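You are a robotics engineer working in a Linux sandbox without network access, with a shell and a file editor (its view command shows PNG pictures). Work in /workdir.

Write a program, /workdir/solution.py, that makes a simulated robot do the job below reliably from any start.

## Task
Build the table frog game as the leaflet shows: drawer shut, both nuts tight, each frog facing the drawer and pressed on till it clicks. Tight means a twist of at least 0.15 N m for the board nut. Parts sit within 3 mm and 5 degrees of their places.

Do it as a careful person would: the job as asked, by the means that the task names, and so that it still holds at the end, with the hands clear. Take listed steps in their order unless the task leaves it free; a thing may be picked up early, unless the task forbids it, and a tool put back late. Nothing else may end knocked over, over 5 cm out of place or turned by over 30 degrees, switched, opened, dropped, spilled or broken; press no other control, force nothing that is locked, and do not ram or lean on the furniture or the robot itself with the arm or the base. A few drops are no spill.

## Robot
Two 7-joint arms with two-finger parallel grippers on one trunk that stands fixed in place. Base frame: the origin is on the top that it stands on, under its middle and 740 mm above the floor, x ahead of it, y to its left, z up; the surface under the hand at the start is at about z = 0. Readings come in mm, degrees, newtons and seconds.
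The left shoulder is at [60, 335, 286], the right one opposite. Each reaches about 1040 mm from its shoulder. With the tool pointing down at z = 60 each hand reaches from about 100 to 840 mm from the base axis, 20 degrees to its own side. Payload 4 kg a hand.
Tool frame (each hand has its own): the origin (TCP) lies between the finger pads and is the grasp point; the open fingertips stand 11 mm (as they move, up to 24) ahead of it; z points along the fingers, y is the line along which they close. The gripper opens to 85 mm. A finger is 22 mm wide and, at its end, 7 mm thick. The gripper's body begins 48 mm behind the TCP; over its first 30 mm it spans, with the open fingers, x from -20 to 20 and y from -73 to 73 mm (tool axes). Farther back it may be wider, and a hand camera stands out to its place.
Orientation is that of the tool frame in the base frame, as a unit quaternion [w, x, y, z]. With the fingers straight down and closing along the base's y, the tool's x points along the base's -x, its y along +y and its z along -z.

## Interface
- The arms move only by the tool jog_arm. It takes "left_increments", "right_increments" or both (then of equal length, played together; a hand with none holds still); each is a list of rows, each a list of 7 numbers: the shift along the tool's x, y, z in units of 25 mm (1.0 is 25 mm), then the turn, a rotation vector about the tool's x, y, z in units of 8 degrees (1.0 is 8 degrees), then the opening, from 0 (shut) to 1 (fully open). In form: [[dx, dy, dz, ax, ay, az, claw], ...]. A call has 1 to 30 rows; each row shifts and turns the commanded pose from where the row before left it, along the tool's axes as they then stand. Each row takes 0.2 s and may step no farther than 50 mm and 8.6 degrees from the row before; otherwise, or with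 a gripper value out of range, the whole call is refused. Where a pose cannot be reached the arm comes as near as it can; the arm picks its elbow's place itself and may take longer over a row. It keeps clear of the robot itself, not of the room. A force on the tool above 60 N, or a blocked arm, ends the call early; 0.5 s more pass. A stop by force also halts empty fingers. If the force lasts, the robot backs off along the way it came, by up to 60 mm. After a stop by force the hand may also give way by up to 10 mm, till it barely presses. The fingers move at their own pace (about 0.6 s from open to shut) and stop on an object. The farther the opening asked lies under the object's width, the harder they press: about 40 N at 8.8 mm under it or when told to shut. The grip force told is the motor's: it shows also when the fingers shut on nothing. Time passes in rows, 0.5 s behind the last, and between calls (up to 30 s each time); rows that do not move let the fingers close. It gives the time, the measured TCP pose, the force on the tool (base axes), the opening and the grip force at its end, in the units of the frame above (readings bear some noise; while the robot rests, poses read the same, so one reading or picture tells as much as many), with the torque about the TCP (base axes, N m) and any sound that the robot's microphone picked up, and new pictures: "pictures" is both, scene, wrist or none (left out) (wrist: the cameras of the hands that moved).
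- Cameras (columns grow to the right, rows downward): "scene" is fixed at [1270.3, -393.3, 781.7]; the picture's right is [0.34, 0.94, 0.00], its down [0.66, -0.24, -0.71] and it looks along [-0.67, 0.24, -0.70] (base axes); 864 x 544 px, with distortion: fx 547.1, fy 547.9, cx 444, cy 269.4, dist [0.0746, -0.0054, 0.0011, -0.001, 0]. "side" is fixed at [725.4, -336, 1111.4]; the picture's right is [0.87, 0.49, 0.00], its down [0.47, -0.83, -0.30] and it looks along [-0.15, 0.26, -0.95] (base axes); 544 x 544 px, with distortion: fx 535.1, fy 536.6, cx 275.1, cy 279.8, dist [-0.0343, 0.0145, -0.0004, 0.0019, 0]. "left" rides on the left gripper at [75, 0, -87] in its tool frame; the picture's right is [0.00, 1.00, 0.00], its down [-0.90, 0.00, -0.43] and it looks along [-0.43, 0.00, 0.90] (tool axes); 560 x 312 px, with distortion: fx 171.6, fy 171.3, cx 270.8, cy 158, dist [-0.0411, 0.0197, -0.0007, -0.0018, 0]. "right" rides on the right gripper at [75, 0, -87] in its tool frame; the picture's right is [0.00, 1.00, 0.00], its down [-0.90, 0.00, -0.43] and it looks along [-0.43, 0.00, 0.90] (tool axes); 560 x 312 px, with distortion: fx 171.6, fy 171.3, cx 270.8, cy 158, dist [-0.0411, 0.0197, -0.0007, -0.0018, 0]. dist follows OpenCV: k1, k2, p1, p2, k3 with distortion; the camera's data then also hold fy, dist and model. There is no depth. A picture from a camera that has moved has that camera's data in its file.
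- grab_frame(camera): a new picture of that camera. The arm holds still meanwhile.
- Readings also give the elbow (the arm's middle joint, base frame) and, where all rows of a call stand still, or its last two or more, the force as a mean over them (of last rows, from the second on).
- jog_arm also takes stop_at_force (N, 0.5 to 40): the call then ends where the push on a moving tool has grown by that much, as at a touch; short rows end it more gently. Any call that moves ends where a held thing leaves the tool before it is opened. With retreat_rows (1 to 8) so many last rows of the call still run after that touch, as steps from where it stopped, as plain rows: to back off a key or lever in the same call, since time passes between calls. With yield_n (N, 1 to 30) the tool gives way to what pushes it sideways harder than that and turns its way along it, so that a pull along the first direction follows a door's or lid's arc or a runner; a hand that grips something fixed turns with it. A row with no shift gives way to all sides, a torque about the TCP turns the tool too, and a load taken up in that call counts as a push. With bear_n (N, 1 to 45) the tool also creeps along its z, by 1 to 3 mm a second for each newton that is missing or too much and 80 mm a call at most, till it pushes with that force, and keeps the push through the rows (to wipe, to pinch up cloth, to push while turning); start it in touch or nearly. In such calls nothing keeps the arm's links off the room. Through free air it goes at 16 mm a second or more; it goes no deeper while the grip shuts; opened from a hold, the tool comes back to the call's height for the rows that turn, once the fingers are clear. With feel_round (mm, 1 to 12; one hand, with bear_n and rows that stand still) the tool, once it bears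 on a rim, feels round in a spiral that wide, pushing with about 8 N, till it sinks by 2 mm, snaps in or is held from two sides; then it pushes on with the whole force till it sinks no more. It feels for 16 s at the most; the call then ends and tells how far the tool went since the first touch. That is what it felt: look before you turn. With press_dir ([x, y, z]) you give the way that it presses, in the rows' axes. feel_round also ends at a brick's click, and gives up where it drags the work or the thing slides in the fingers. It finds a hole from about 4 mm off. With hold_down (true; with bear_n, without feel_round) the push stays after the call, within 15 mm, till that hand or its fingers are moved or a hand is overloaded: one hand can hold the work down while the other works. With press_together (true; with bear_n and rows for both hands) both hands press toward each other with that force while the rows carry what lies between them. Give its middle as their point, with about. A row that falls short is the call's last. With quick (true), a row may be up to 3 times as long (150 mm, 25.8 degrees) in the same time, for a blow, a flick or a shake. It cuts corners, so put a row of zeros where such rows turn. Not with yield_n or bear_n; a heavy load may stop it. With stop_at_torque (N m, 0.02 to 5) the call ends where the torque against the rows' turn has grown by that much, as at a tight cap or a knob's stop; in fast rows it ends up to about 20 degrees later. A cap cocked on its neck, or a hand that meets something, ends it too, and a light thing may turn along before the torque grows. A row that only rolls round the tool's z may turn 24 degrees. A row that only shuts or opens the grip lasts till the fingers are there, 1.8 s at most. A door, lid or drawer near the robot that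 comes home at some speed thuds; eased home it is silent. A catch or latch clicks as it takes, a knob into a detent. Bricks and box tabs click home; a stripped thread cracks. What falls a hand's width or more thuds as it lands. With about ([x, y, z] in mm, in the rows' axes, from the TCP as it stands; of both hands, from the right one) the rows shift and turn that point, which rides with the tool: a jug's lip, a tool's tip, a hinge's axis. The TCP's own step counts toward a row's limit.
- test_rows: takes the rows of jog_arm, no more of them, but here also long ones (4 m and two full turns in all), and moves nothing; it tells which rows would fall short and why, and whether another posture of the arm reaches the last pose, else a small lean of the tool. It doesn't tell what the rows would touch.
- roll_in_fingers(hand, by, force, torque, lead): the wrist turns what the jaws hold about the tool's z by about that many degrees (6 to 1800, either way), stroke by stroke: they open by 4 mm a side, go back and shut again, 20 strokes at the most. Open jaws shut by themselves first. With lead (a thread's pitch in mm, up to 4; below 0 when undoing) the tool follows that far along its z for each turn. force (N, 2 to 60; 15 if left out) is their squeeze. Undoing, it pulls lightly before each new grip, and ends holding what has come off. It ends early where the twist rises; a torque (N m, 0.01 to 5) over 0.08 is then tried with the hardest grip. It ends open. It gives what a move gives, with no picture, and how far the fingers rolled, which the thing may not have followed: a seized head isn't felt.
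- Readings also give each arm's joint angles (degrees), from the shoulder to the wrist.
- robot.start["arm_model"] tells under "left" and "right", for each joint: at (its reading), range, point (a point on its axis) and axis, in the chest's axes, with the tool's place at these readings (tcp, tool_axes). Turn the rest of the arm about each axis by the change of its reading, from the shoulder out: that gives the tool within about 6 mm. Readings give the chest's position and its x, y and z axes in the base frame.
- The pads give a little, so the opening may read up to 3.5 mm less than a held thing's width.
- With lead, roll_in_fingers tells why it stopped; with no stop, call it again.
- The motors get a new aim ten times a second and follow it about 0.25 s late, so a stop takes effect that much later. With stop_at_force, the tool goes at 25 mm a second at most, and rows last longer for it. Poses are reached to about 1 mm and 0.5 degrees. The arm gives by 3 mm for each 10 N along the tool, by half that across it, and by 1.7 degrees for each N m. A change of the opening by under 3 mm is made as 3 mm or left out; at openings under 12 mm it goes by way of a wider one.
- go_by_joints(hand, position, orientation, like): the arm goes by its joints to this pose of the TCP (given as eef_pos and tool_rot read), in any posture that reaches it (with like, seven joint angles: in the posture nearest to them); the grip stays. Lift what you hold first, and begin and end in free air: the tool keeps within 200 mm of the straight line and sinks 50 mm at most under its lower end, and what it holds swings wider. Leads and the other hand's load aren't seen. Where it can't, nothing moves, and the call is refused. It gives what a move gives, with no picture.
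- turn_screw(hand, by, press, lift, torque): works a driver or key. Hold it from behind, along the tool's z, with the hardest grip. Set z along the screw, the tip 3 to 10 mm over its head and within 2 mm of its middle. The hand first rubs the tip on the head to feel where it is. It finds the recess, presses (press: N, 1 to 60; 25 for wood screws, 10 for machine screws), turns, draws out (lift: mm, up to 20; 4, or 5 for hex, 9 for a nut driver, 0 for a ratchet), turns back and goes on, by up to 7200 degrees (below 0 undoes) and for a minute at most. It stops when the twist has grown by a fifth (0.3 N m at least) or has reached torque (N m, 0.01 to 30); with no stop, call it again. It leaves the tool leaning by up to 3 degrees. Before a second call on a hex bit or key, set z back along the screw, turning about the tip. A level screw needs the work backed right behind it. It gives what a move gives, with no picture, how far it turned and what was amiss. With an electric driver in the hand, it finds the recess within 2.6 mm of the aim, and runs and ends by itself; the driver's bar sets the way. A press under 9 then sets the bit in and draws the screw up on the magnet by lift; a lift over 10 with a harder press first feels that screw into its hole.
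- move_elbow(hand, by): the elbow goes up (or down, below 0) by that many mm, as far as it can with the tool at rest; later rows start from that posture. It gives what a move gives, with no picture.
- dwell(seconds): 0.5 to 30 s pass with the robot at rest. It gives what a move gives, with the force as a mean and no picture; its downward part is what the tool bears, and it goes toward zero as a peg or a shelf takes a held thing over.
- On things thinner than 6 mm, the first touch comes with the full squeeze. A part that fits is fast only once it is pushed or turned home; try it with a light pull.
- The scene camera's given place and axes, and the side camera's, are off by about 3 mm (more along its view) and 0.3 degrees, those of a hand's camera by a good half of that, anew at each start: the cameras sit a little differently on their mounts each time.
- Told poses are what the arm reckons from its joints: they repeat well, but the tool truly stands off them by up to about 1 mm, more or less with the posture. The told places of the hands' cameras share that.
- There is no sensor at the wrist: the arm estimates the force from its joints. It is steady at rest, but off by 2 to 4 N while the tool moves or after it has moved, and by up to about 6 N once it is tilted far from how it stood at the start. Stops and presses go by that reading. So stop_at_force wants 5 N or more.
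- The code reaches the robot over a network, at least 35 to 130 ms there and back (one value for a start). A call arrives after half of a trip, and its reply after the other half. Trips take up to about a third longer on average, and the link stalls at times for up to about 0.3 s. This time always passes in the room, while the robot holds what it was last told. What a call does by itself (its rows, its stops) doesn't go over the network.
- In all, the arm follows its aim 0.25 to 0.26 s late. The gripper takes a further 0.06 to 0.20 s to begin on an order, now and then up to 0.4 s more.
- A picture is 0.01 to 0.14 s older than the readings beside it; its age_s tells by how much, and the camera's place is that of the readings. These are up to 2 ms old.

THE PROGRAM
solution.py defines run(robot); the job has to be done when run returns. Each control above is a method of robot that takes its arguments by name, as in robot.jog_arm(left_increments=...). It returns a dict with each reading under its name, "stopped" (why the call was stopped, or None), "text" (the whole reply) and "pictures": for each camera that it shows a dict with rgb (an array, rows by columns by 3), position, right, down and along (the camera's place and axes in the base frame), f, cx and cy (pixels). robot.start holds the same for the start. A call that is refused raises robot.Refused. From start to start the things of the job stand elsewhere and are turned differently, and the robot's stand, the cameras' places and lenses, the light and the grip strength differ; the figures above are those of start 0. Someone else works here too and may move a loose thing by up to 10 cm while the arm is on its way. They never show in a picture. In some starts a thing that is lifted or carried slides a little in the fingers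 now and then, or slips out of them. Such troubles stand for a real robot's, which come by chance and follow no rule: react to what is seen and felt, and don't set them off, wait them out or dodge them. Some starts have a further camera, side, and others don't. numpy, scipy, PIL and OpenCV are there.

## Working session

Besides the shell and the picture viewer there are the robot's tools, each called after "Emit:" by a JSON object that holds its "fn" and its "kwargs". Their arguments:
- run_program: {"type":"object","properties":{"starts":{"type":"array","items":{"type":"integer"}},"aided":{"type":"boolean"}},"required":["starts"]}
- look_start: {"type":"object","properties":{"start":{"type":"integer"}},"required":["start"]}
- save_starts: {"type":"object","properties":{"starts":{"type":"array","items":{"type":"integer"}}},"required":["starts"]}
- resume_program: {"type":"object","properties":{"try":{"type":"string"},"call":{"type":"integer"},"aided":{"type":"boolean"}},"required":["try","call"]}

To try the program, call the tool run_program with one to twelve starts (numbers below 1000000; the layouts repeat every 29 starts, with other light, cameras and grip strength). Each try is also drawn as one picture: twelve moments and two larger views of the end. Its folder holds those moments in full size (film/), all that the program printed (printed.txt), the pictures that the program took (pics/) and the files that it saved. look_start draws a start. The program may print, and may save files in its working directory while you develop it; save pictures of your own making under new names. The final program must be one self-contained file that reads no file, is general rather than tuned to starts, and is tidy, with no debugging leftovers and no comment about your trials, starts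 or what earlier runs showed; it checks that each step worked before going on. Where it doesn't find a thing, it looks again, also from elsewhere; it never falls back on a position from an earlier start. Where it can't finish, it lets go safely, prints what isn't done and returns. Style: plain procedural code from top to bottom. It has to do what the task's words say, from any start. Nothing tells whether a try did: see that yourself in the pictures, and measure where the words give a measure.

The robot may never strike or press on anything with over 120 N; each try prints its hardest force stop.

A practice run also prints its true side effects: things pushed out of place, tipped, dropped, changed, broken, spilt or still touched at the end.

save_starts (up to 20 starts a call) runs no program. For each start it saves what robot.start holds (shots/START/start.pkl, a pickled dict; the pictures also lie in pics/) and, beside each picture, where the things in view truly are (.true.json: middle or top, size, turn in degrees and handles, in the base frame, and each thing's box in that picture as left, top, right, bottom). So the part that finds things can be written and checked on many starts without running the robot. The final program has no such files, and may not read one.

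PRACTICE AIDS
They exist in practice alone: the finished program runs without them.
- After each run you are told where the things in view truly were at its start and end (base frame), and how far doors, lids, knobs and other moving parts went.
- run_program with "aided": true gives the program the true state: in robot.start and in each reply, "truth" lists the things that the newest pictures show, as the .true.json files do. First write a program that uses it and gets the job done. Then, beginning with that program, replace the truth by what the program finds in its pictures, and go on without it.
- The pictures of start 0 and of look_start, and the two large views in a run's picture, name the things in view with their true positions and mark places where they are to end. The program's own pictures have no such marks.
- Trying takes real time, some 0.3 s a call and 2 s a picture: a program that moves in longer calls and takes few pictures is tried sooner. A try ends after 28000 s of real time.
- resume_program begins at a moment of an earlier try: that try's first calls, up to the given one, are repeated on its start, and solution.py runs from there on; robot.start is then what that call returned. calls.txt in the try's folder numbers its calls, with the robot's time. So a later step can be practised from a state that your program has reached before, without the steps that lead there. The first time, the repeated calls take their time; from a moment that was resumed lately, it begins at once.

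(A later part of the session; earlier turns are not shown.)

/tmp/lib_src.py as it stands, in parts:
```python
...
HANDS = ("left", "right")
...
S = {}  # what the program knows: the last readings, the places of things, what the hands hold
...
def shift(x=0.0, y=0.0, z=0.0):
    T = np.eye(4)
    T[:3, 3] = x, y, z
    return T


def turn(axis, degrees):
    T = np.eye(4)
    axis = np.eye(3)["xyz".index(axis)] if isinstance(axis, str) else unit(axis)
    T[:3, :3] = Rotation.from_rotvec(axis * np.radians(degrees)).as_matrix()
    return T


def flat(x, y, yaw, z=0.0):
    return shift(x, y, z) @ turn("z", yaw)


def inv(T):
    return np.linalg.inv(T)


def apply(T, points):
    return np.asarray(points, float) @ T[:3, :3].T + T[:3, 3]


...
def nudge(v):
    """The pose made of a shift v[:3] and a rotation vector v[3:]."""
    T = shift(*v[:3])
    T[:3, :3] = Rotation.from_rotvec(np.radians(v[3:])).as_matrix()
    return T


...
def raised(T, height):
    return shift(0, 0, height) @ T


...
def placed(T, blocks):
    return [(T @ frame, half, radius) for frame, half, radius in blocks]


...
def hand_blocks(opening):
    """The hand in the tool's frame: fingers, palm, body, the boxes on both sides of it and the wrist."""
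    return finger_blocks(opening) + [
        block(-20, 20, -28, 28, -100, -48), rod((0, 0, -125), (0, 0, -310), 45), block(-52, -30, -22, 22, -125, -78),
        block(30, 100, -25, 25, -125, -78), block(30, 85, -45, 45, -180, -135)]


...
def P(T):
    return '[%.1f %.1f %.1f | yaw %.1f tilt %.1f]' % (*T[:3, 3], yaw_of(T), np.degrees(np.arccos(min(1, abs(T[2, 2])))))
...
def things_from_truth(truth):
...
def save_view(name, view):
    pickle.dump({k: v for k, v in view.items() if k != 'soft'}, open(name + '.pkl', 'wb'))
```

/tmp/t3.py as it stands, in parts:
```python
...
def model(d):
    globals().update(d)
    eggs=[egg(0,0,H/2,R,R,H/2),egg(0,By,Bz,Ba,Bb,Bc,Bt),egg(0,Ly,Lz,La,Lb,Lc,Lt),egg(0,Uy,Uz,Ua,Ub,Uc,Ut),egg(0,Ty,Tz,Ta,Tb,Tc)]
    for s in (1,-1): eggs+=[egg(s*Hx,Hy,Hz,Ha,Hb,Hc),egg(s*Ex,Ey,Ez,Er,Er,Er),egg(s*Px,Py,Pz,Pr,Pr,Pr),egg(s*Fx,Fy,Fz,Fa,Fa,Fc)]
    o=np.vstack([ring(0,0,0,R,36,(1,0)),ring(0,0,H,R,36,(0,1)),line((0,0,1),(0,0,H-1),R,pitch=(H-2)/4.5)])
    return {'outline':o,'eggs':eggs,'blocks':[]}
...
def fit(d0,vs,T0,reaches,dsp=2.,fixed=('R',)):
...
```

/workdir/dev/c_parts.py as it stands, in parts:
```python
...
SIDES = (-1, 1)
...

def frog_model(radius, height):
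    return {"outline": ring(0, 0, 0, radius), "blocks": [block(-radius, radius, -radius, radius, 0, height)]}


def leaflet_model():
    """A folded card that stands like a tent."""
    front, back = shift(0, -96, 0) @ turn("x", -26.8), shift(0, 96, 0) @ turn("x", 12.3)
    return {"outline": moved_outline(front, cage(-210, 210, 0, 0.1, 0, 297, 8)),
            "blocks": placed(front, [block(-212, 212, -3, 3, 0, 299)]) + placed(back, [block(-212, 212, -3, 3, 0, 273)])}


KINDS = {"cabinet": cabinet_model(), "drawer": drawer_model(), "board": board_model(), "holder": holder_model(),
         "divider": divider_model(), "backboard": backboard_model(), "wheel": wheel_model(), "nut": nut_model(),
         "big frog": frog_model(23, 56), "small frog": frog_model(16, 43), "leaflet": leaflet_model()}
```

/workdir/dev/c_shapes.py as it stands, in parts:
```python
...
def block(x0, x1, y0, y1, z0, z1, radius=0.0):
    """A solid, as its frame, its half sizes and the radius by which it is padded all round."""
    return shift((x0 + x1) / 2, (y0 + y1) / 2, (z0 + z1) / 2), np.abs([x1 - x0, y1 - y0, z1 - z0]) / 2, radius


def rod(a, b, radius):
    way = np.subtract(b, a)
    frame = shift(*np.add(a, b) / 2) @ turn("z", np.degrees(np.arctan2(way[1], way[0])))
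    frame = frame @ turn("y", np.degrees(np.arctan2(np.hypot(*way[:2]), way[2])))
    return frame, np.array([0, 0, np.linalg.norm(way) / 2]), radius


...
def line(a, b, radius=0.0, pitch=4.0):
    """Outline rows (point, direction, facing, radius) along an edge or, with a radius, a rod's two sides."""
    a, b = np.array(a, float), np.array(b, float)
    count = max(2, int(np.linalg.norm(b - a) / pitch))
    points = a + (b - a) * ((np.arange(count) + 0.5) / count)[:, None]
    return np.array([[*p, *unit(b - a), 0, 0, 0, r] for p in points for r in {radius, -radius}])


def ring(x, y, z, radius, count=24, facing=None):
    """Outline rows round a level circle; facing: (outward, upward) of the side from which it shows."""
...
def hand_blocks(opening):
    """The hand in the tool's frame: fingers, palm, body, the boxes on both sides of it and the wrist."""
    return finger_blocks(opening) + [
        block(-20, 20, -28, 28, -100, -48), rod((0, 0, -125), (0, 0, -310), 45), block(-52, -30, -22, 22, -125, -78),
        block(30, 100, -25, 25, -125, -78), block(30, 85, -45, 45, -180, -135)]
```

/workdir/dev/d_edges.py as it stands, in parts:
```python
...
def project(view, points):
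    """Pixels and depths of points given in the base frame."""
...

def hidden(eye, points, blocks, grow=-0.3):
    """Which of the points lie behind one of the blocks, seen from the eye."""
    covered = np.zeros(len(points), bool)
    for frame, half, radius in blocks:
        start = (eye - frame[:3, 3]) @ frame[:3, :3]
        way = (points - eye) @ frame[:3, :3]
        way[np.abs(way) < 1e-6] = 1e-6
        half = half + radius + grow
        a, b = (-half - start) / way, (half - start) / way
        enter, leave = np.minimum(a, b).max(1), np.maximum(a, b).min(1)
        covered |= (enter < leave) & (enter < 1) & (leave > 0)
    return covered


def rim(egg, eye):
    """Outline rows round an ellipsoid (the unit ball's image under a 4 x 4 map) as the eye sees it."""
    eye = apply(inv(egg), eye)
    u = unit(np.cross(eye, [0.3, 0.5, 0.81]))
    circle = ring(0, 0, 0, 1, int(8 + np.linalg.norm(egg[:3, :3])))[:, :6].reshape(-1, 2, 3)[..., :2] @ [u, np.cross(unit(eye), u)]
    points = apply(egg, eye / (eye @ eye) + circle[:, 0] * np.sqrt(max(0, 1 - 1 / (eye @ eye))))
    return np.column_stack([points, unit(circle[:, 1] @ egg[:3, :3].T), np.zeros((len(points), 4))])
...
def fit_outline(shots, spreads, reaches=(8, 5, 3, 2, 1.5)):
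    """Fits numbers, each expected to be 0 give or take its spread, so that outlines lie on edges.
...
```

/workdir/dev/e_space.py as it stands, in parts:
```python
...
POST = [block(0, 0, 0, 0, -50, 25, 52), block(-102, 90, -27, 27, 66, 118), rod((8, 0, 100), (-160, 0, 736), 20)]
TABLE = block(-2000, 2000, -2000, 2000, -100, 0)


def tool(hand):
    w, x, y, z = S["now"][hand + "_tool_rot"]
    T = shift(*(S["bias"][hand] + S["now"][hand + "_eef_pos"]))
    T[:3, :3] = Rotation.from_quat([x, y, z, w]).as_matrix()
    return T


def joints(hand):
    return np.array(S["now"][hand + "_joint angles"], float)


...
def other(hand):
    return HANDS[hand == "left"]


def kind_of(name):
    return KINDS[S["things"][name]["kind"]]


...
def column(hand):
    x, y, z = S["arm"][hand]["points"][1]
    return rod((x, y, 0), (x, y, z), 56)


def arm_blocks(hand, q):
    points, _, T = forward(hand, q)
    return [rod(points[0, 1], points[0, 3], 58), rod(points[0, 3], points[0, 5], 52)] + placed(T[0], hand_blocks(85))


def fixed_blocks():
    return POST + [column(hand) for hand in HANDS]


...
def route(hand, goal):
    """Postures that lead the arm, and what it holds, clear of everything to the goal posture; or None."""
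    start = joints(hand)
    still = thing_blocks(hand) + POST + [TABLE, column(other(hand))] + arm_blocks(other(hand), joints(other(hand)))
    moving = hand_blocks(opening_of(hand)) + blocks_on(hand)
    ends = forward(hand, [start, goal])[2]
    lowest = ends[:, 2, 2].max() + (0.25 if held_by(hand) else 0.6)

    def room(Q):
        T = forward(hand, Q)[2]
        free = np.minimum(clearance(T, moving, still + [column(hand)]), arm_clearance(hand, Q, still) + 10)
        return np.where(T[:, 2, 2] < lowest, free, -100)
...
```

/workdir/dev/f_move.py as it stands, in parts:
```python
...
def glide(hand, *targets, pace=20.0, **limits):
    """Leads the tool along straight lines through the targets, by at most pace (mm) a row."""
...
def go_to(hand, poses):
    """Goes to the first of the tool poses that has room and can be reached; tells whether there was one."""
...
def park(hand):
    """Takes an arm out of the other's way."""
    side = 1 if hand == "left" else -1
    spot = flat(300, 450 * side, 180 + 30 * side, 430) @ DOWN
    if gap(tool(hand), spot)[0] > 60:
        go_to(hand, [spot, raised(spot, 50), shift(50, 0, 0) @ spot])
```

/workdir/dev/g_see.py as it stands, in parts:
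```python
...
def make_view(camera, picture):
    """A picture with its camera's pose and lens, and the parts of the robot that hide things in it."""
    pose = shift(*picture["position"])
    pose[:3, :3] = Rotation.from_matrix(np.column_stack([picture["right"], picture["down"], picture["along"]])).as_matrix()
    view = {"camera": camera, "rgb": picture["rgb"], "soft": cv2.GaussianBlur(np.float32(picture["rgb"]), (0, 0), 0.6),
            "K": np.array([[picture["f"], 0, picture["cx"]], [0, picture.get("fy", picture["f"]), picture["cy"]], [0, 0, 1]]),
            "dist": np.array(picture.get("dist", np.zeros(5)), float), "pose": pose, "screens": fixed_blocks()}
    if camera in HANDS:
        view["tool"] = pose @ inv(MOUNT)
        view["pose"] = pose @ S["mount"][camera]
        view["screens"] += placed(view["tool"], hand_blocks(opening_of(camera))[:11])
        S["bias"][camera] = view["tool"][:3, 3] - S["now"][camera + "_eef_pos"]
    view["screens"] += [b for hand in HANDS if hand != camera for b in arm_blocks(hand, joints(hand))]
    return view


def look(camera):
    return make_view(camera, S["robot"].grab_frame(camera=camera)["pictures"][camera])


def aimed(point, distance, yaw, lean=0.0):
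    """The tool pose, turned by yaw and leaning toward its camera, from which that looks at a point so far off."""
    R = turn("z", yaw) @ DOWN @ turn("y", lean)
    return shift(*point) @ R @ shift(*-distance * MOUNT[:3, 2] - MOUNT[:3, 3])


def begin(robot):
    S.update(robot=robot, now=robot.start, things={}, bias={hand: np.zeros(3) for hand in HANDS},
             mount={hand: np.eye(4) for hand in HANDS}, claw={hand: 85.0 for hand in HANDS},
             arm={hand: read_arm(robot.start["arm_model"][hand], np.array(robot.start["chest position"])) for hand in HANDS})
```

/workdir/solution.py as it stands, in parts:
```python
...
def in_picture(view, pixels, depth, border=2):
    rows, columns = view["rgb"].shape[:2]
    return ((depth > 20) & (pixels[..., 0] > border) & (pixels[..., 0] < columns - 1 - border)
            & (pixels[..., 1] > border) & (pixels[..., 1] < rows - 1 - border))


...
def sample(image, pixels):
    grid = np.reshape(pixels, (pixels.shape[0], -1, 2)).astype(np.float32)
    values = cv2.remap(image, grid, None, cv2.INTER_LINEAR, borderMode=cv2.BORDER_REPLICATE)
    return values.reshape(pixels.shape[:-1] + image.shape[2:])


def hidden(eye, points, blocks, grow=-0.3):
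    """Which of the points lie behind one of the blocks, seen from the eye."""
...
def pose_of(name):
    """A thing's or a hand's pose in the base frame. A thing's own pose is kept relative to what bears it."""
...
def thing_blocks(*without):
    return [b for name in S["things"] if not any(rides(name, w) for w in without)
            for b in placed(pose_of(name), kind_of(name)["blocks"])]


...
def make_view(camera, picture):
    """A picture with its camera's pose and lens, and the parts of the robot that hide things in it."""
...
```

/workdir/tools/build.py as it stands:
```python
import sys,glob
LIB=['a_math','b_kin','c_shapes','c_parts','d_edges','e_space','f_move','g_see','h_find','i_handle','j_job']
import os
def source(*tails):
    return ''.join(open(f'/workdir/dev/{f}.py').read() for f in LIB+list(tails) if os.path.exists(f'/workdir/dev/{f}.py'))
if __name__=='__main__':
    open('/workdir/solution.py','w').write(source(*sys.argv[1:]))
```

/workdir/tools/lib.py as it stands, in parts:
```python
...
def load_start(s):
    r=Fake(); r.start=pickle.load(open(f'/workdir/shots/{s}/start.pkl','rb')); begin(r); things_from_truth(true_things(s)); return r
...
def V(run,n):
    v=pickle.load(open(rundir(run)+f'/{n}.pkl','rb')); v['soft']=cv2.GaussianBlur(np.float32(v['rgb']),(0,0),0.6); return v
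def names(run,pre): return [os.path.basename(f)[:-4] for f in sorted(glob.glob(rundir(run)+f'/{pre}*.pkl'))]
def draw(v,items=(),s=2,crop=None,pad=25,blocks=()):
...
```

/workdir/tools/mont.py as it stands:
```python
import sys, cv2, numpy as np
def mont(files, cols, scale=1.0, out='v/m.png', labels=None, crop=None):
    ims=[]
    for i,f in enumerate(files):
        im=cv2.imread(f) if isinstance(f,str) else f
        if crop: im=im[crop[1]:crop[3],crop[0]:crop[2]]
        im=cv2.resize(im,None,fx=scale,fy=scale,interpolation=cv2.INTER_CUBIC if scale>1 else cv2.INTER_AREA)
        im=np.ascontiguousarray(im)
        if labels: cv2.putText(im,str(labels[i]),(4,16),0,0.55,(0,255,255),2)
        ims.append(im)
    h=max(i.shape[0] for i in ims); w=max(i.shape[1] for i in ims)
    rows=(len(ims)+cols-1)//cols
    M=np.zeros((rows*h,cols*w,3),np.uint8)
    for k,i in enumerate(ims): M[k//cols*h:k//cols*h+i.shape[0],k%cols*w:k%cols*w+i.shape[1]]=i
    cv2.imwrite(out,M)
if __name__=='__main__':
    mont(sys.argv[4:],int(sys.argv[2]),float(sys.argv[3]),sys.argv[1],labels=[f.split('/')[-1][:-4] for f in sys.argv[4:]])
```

View /workdir/v/m.png

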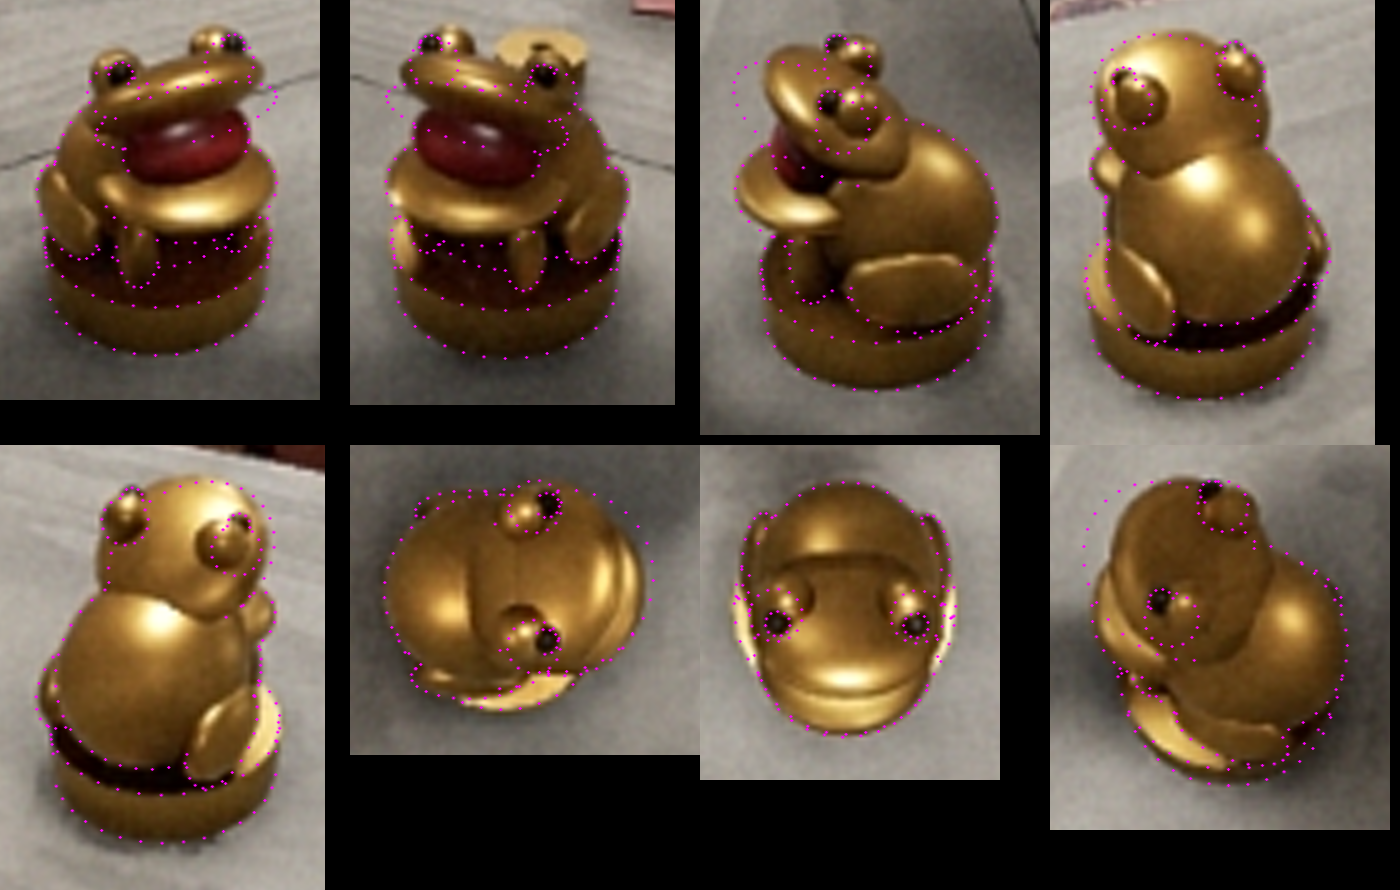

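```bash
cd /workdir && python3 - <<'EOF'
s=open('/tmp/t3.py').read().split("d,r=fit(d0")[0]
open('/tmp/t3a.py','w').write(s)
EOF
cat > /tmp/t4.py <<'EOF'
exec(open('/tmp/t3a.py').read())
d=pickle.load(open('/tmp/frog.pkl','rb'))
d.update(Uy=-6.5,Uz=45.5,Ut=-40,Ub=15,Uc=4.5,By=4,Bz=26,Ba=18,Bb=18.5,Bc=15.5,Bt=0,Lc=4.5,Ex=10.3,Ey=-4,Ez=51.5,Tc=6,Tz=37.5,Hz=19.5,Hc=7.5,Hy=6)
for v in vs: v['pose']=v['pose']@nudge([-.2,-1,-2.7,.1,.04,.05])
d,r=fit(d,vs,flat(451.3,-288.9,-0.8),[2,2,2,1.5,1.5,1.5,1.5,1.5],1.,fixed=('R','Bt'))
pickle.dump(d,open('/tmp/frog2.pkl','wb'))
ims=[draw(v,[(model(d),T)],4,crop='auto',pad=8)[::-1,::-1] for v,T in r]
for n in names(8,'s'):
    v=V(8,n); u,w=project(v,np.array([533,-122,14.]))[0]; ims.append(draw(v,[],5,crop=(u-35,w-35,u+35,w+35)))
v=V(8,'held'); ims.append(draw(v,[],2,crop=(190,120,360,300)))
mont(ims,6,1,'/workdir/v/m.png')
ims=[]
for k in range(3):
    v=V(8,'hand%d'%k); ims.append(draw(v,[],3.5,crop=(190,60,370,240),blocks=placed(v['other'],hand_blocks(v['opening'])[10:]))); print(apply(inv(v['other']),v['pose'][:3,3]))
mont(ims,3,1,'/workdir/v/m2.png')
EOF
python3 /tmp/t4.py
```

```text
inl 0.92 med 0.16 [ 0.02  0.07  0.   -0.09 -0.17 -0.01  0.    0.03 -0.  ]
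R=23.0,H=12.2,By=4.1,Bz=24.6,Ba=18.0,Bb=18.4,Bc=16.1,Bt=0.0,Ly=-11.8,Lz=31.1,La=16.2,Lb=14.6,Lc=4.6,Lt=0.3,Uy=-6.1,Uz=45.8,Ua=16.4,Ub=15.9,Uc=5.5,Ut=-35.3,Ty=-11.0,Tz=38.2,Ta=12.2,Tb=8.1,Tc=6.6,Hx=16.2,Hy=6.0,Hz=19.2,Ha=4.6,Hb=11.5,Hc=8.2,Ex=9.7,Ey=-3.4,Ez=50.9,Er=4.5,Px=10.9,Py=-7.4,Pz=53.2,Pr=2.0,Fx=10.8,Fy=-12.0,Fz=19.9,Fa=3.7,Fc=8.9
[  -0.6  -325.74  -94.45]
[-325.22   -2.01  -95.78]
[-110.58  305.98  -95.04]
```

View /workdir/v/m.png

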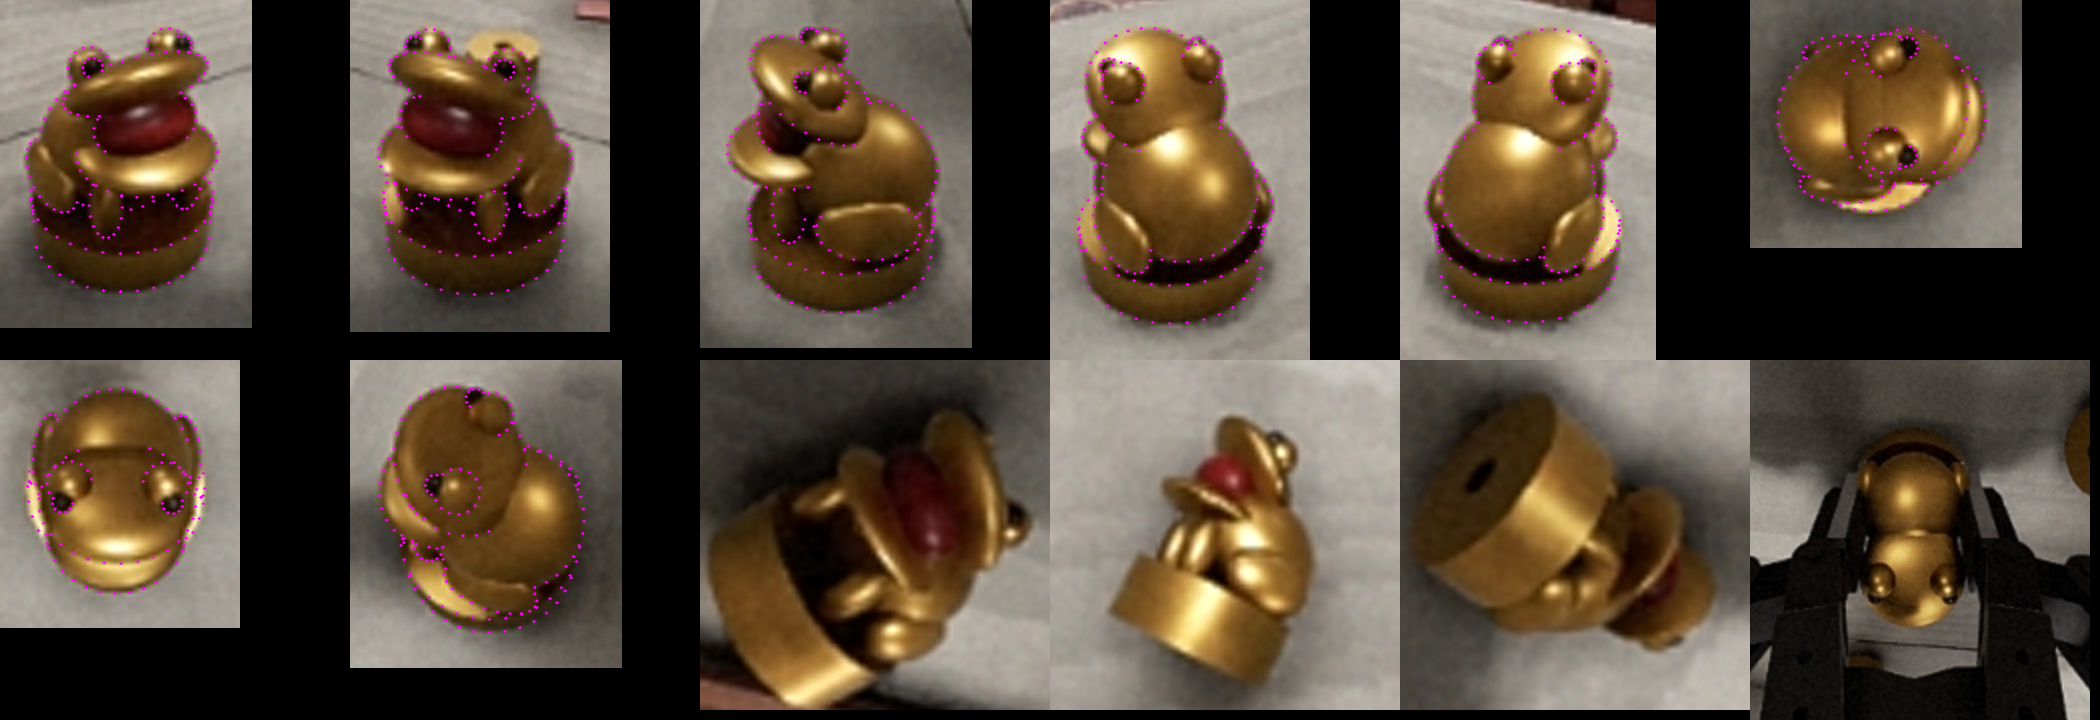

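View /workdir/v/m2.png

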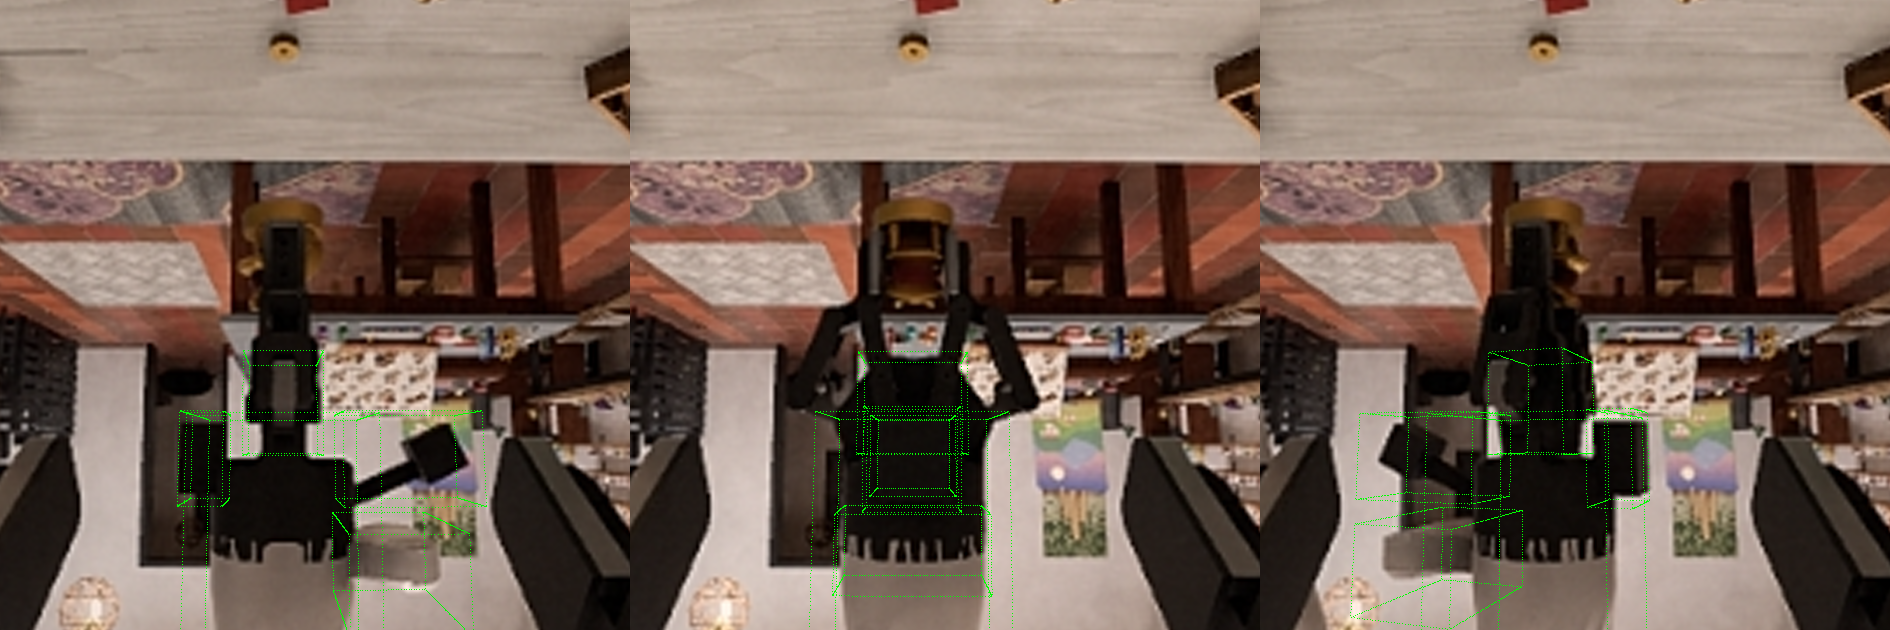

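```bash
cd /workdir && python3 - <<'EOF'
s=open('dev/c_parts.py').read()
i=s.index('def frog_model'); j=s.index('def leaflet_model')
s=s[:i]+'''def egg(x, y, z, a, b, c, tilt=0.0):
    return shift(x, y, z) @ turn("x", tilt) @ np.diag([a, b, c, 1.0])


def frog_model(radius):
    """On its round foot: the tongue, the body and both jaws, then haunches, eyes, pupils and forelegs."""
    eggs = [egg(0, -11, 26.1, 12.2, 8.1, 6.6), egg(0, 4.1, 12.5, 18, 18.4, 16.1), egg(0, -11.8, 19, 16.2, 14.6, 4.6),
            egg(0, -6.1, 33.7, 16.4, 15.9, 5.5, -35.3)]
    for s in SIDES:
        eggs += [egg(16.2 * s, 6, 7.1, 4.6, 11.5, 8.2), egg(9.7 * s, -3.4, 38.8, 4.5, 4.5, 4.5),
                 egg(10.9 * s, -7.4, 41.1, 2, 2, 2), egg(10.8 * s, -12, 7.8, 3.7, 3.7, 8.9)]
    scale = radius / 23
    eggs = [egg(0, 0, 6, radius, radius, 6)] + [egg(0, 0, 12, scale, scale, scale) @ e for e in eggs]
    outline = [ring(0, 0, z, radius, 32, facing) for z, facing in ((0, (1, 0)), (0, (0, -1)), (12, (0, 1)))]
    outline += [line((0, 0, 1), (0, 0, 11), radius, 2), ring(0, 0, 0, 3.2, 10, (0, -1))]
    side = 0.55 * radius
    blocks = [block(-side, side, -side, side, 0.45 * radius, 0.45 * radius, 0.45 * radius),
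              block(-9 * scale, 9 * scale, -17 * scale, 12 * scale, 12, 12 + 35 * scale, 9 * scale)]
    return {"outline": np.concatenate(outline), "eggs": eggs, "blocks": blocks}


'''+s[j:]
s=s.replace('frog_model(23, 56)','frog_model(23)').replace('frog_model(16, 43)','frog_model(16)')
open('dev/c_parts.py','w').write(s)
s=open('dev/c_shapes.py').read()
i=s.index('        block(-20, 20, -28, 28')
s=s[:i]+'''        block(-20, 20, -28, 28, -100, -48), rod((0, 0, -125), (0, 0, -310), 42), block(-52, -30, -21, 21, -124, -81),
        block(30, 94, -15, 15, -120, -84), block(30, 82, -45, 45, -175, -138)]
'''
open('dev/c_shapes.py','w').write(s)
EOF
cat > /tmp/t5.py <<'EOF'
exec(open('/workdir/tools/lib.py').read())
vs=[V(8,n) for n in names(8,'s')]
for v in vs: v['pose']=v['pose']@nudge([-.3,-1.1,-2.7,.1,.06,.05])
part=KINDS['small frog']; res=[]
t0=time.time()
for head in range(0,360,20):
  for roll in (-110,-70,70,110):
    C=shift(533,-122,14)@turn('z',head)@turn('x',102)@turn('z',roll)
    pl=lambda x: C@nudge(x)@shift(0,1,-21.5)
    x,sh=fit_outline([(v,part,pl,()) for v in vs],[3,3,3,10,10,15],(6,3,1.5))
    res.append((sh,head,roll,pl(x)))
print(time.time()-t0)
res.sort(key=lambda r:-r[0])
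for sh,head,roll,T in res[:6]: print(sh,head,roll,P(T),'up in frog',T[2,:3],'heading of axis',np.degrees(np.arctan2(T[1,2],T[0,2])),apply(T,[0,-1.3,21.5]))
T=res[0][3]
mont([draw(v,[(part,T)],5,crop='auto',pad=8) for v in vs],3,1,'/workdir/v/m.png')
EOF
python3 /tmp/t5.py
```

```text
6.979147434234619
0.6810551558752997 320 110 [540.6 -103.2 17.8 | yaw -173.7 tilt 78.4] up in frog [ 0.94 -0.29 -0.2 ] heading of axis -116.60281717861331 [ 532.24 -122.62   13.82]
0.6754807692307693 340 110 [540.6 -103.2 17.8 | yaw -172.3 tilt 78.5] up in frog [ 0.94 -0.27 -0.2 ] heading of axis -116.48433377301599 [ 532.27 -122.67   13.88]
0.5653266331658291 340 70 [540.7 -103.1 18.0 | yaw -53.3 tilt 78.3] up in frog [ 0.91  0.37 -0.2 ] heading of axis -117.16066566306519 [ 532.24 -122.26   13.21]
0.5614035087719298 320 70 [540.9 -103.2 18.2 | yaw -74.4 tilt 79.1] up in frog [ 0.97  0.18 -0.19] heading of axis -118.13780548553537 [ 532.05 -122.41   13.94]
0.5319634703196348 340 -70 [541.2 -102.6 18.3 | yaw 15.5 tilt 75.8] up in frog [-0.94  0.25 -0.24] heading of axis -116.50735869233038 [ 530.85 -120.63   12.73]
0.5100222717149221 340 -110 [541.1 -102.6 18.2 | yaw 133.5 tilt 75.9] up in frog [-0.8  -0.56 -0.24] heading of axis -117.2160818620589 [ 530.57 -120.82   13.64]
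```

View /workdir/v/m.png

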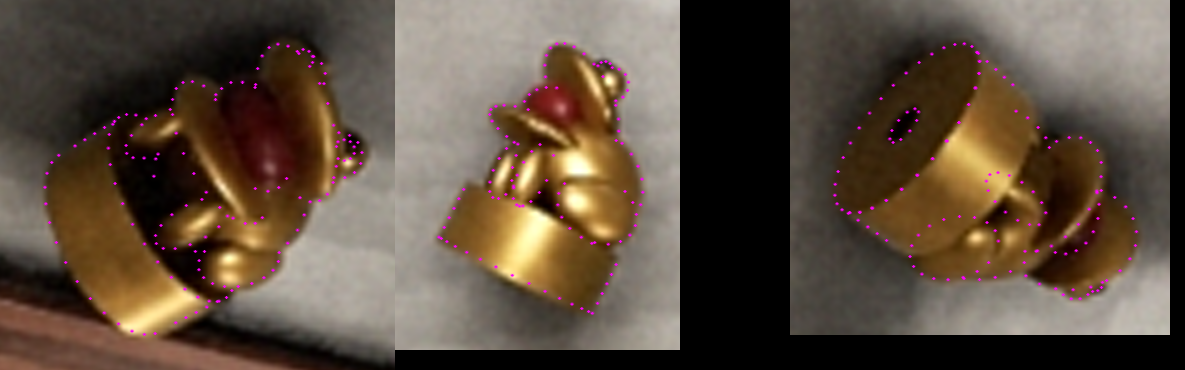

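```bash
cd /workdir && sed -i 's/for z, facing in ((0, (1, 0)), (0, (0, -1)), (12, (0, 1)))\]/for z, facing in ((0, (1, 0)), (0, (0, -1)), (12, (1, 0)), (12, (0, 1)))]/' dev/c_parts.py
cat > /tmp/t6.py <<'EOF'
exec(open('/workdir/tools/lib.py').read())
pts={'green':('cabinet',[(x,y,z) for x,y,z in [(88,0,62),(-88,0,62),(88,30,62),(-88,30,62),(0,-69,62),(40,-69,62),(0,54.5,80),(0,75,50),(95,0,56),(-95,0,56)]]),
 'floor':('cabinet',[(x,y,12) for x in (-50,0,50) for y in (-30,20)]),
 'red':('drawer',[(x,-54,38) for x in (-60,-30,30,60)]+[(x,-58,19) for x in (-60,60)]),
 'wood':('drawer',[(x,y,5) for x in (-40,0,40) for y in (-10,40)]+[(x,-43,36) for x in (-50,0,50)]),
 'cream':('board',[(x,y,8) for x in (-80,-30,30,80) for y in (10,50)]),
 'blue':('board',[(22,-36,37),(-22,-36,37),(22,-19,37),(-22,-19,37),(26,-27,17),(-26,-27,17)]),
 'yellow':('divider 1',[(x,y,z) for x in (-30,0,30) for y,z in ((0,31),(3,22),(-3,22))]),
 'brown':('holder',[(x,y,10) for x in (-40,0,40) for y in (-25,25,-66)]),
 'back':('backboard',[(x,4,z) for x in (-50,0,50) for z in (50,100)]),
 'brass':('nut 1',[(8,0,13),(-8,0,13),(0,8,13),(0,-8,13)]),
 'frog':('big frog',[(0,0,40),(6,0,36),(-6,0,36),(0,6,36),(0,-6,36)]),
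 'wheel':('wheel',[(x,0,20) for x in (-8,0,8)]),
 'card':('leaflet',[apply(shift(0,-96,0)@turn('x',-26.8),(x,-3.1,z)) for x in (-200,200,-100,0,100) for z in (6,290)])}
out={k:[] for k in pts}; greys=[]
for s in range(29):
    r=load_start(s)
    for c,p in r.start['pictures'].items():
        v=make_view(c,p); g=np.stack(np.meshgrid(np.arange(100,900,10),np.arange(-330,150,10),[0]),-1).reshape(-1,3).astype(float)
        uv,d=project(v,g); ok=in_picture(v,uv,d); col=sample(v['soft'],uv[ok]); grey=np.median(col,0); greys.append(grey)
        allb=thing_blocks('big frog','nut 1','wheel')
        for k,(n,q) in pts.items():
            q=apply(pose_of(n),q); uv,d=project(v,q); ok=in_picture(v,uv,d)&~hidden(v['pose'][:3,3],q,allb)&~hidden(v['pose'][:3,3],q,v['screens'],5)
            if ok.any(): out[k]+=list(sample(v['soft'],uv[ok])/grey)
greys=np.array(greys); print('grey',np.percentile(greys.mean(1),[0,10,50,90,100]),np.percentile(greys[:,0]/greys[:,1],[0,10,50,90,100]),np.percentile(greys[:,2]/greys[:,1],[0,10,50,90,100]))
for k,c in out.items():
    c=np.array(c,np.float32); h=cv2.cvtColor(c[None],cv2.COLOR_RGB2HSV)[0]; h[:,0]=(h[:,0]+60)%360-60
    print('%-7s'%k,len(c),*[np.percentile(h[:,i],[5,20,50,80,95]).round(2 if i else 0) for i in range(3)])
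ims=[]
for s in (2,5,6,9,12,13,17,22,25):
    ims.append(pickle.load(open(f'/workdir/shots/{s}/start.pkl','rb'))['pictures']['scene']['rgb'][...,::-1])
mont(ims,3,0.75,'/workdir/v/m.png')
EOF
python3 /tmp/t6.py
```

```text
grey [ 84.51 104.35 120.68 146.87 182.6 ] [0.99 1.02 1.06 1.11 1.19] [0.81 0.86 0.91 0.96 1.  ]
green   882 [113. 137. 143. 147. 155.] [0.17 0.28 0.38 0.45 0.56] [0.31 0.58 0.82 0.95 1.14]
floor   564 [10. 13. 16. 18. 21.] [0.25 0.34 0.46 0.55 0.6 ] [0.46 0.58 0.72 0.85 0.98]
red     285 [ 0.  2.  3.  7. 21.] [0.3  0.46 0.55 0.62 0.8 ] [0.5  0.86 1.16 1.29 1.42]
wood    521 [20. 26. 27. 28. 31.] [0.37 0.41 0.44 0.47 0.52] [0.84 1.   1.11 1.22 1.35]
cream   665 [ 36. 154. 213. 221. 241.] [0.01 0.02 0.04 0.08 0.13] [1.46 1.58 1.72 1.86 1.99]
blue    427 [210. 225. 227. 233. 254.] [0.04 0.13 0.34 0.51 0.61] [0.5  0.72 1.01 1.32 1.56]
yellow  441 [26. 36. 41. 44. 46.] [0.34 0.41 0.5  0.64 0.75] [0.53 0.8  1.2  1.44 1.58]
brown   642 [11. 14. 16. 18. 35.] [0.24 0.38 0.47 0.54 0.63] [0.38 0.45 0.53 0.61 0.78]
back    86 [223. 225. 226. 229. 238.] [0.24 0.35 0.47 0.59 0.69] [0.5  0.59 0.68 0.91 1.31]
brass   269 [32. 34. 36. 42. 47.] [0.15 0.37 0.5  0.61 0.72] [0.46 0.69 0.98 1.3  1.5 ]
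frog    364 [32. 35. 37. 40. 43.] [0.33 0.49 0.62 0.72 0.82] [0.57 0.76 0.93 1.17 1.52]
wheel   263 [-1.  2.  2.  3.  4.] [0.54 0.65 0.73 0.81 0.89] [0.48 0.63 0.88 1.02 1.11]
card    703 [ -2. 177. 220. 233. 262.] [0.01 0.02 0.04 0.08 0.12] [0.6  0.84 1.34 1.56 1.8 ]
```

View /workdir/v/m.png

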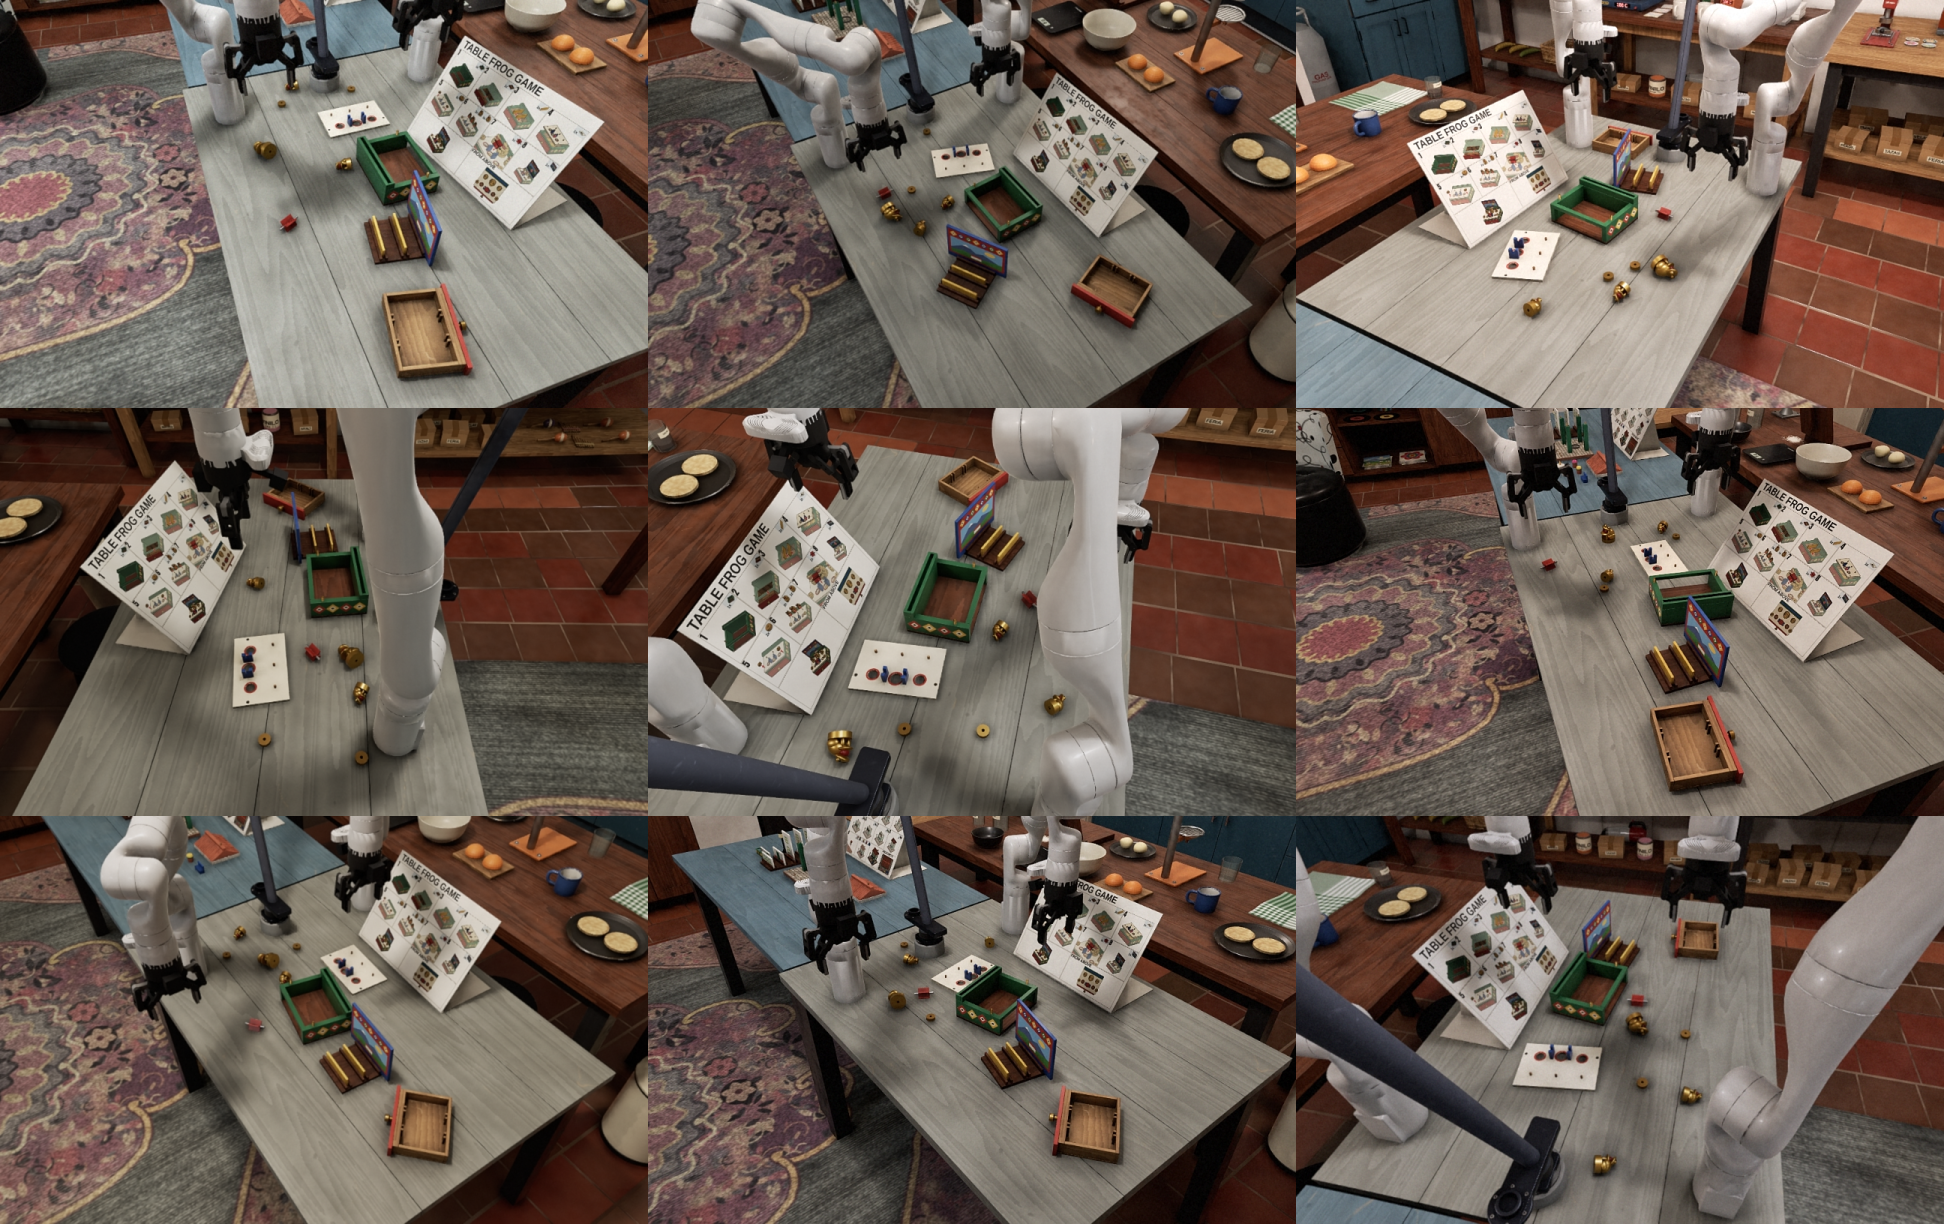

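```bash
cd /workdir && python3 - <<'EOF'
s=open('dev/d_edges.py').read()
i=s.index('def hidden'); j=s.index('def rim')
s=s[:i]+'''def hidden(eye, points, blocks, grow=-0.3):
    """Which of the points lie behind one of the blocks, seen from the eye."""
    covered = np.zeros(len(points), bool)
    if not len(blocks) or not len(points):
        return covered
    frames, half, radius = map(np.array, zip(*blocks))
    half = half + radius[:, None] + grow
    centres, rays = frames[:, :3, 3] - eye, points - eye
    along = np.clip(rays @ centres.T / np.sum(rays ** 2, 1)[:, None], 0, 1)
    apart = np.sum(centres ** 2, 1) - 2 * along * (rays @ centres.T) + along ** 2 * np.sum(rays ** 2, 1)[:, None]
    p, b = np.nonzero(apart < np.sum(half ** 2, 1))
    start = np.einsum("bi,bij->bj", -centres, frames[:, :3, :3])[b]
    way = np.einsum("pi,pij->pj", rays[p], frames[b, :3, :3]) + 1e-7
    first, second = (-half[b] - start) / way, (half[b] - start) / way
    enter, leave = np.minimum(first, second).max(1), np.maximum(first, second).min(1)
    covered[p[(enter < leave) & (enter < 1) & (leave > 0)]] = True
    return covered


'''+s[j:]
open('dev/d_edges.py','w').write(s)
s=open('dev/e_space.py').read()
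s=s.replace('''def fixed_blocks():
    return POST + [column(hand) for hand in HANDS]
''','''def robot_blocks(hand):
    """What of the robot is in a hand's way: the post and the other arm."""
    return POST + [column(other(hand))] + arm_blocks(other(hand), joints(other(hand)))
''')
s=s.replace('still = thing_blocks(hand) + POST + [TABLE, column(other(hand))] + arm_blocks(other(hand), joints(other(hand)))','still = thing_blocks(hand) + robot_blocks(hand) + [S["ground"]]')
s=s.replace('TABLE = block(-2000, 2000, -2000, 2000, -100, 0)\n','TABLE = block(-2000, 2000, -2000, 2000, -100, 0)\nUNSEEN = block(150, 2000, -2000, 2000, -100, 275)  # anything may stand in here until the table has been looked over\n')
open('dev/e_space.py','w').write(s)
s=open('dev/f_move.py').read()
s=s.replace('still = thing_blocks(hand) + POST + [TABLE, column(other(hand))] + arm_blocks(other(hand), joints(other(hand)))','still = thing_blocks(hand) + robot_blocks(hand) + [S["ground"]]')
open('dev/f_move.py','w').write(s)
s=open('dev/g_see.py').read()
s=s.replace('"screens": fixed_blocks()}','\n            "screens": POST + [column(hand) for hand in HANDS]}').replace('things={}, bias','things={}, ground=TABLE, bias')
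s+='''

def survey_from(hand, spots):
    """Pictures of these spots of the table; a spot is (x, y to the hand's own side, distance, yaw, lean)."""
    side = 1 if hand == "left" else -1
    park(other(hand))
    views = []
    for x, y, distance, yaw, lean in spots:
        if go_to(hand, [aimed((x, y * side, 0), distance + more, 180 + yaw * side, lean) for more in (0, 40, 80)]):
            views.append(look(hand))
    return views


def views_round(hand, name, count, distance, leans):
    """Pictures of a thing from several sides."""
    middle = apply(pose_of(name), kind_of(name)["middle"])
    heading = np.degrees(np.arctan2(*(middle - S["arm"][hand]["points"][1])[1::-1])) + 180
    views = []
    for i, yaw in enumerate(heading + np.linspace(-120, 120, count)):
        poses = [aimed(middle, distance + more, yaw + aside, leans[i % len(leans)]) for more in (0, 40) for aside in (0, 25, -25)]
        if go_to(hand, poses):
            views.append(look(hand))
    return views
'''
open('dev/g_see.py','w').write(s)
EOF
cat > dev/t1.py <<'EOF'
def run(robot):
    begin(robot)
    KINDS['cabinet']['middle']=(0,0,50)
    for h in HANDS: glide(h,raised(tool(h),max(0,340-tool(h)[2,3])),pace=40)
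    S['ground']=UNSEEN
    k=0
    for h in HANDS:
        vs=survey_from(h,[(780,60,500,-15,40),(450,130,450,0,25),(90,170,450,20,0)])
        print(h,len(vs),S['now']['t'])
        for v in vs: save_view('sv%d'%k,v); k+=1
    park('right')
    for c in ('scene','side'):
        if c in robot.start['pictures']: save_view('sv_'+c,look(c))
    S['ground']=TABLE
    things_from_truth(robot.start['truth'])
    for h in HANDS:
        park(other(h))
        vs=views_round(h,'cabinet',4,230,(25,-5))
        print(h,len(vs),S['now']['t'])
        for i,v in enumerate(vs): save_view('cal%s%d'%(h,i),v)
    print(time.process_time())
EOF
python3 tools/build.py x_dbg t1
```

```text
(no output)
```

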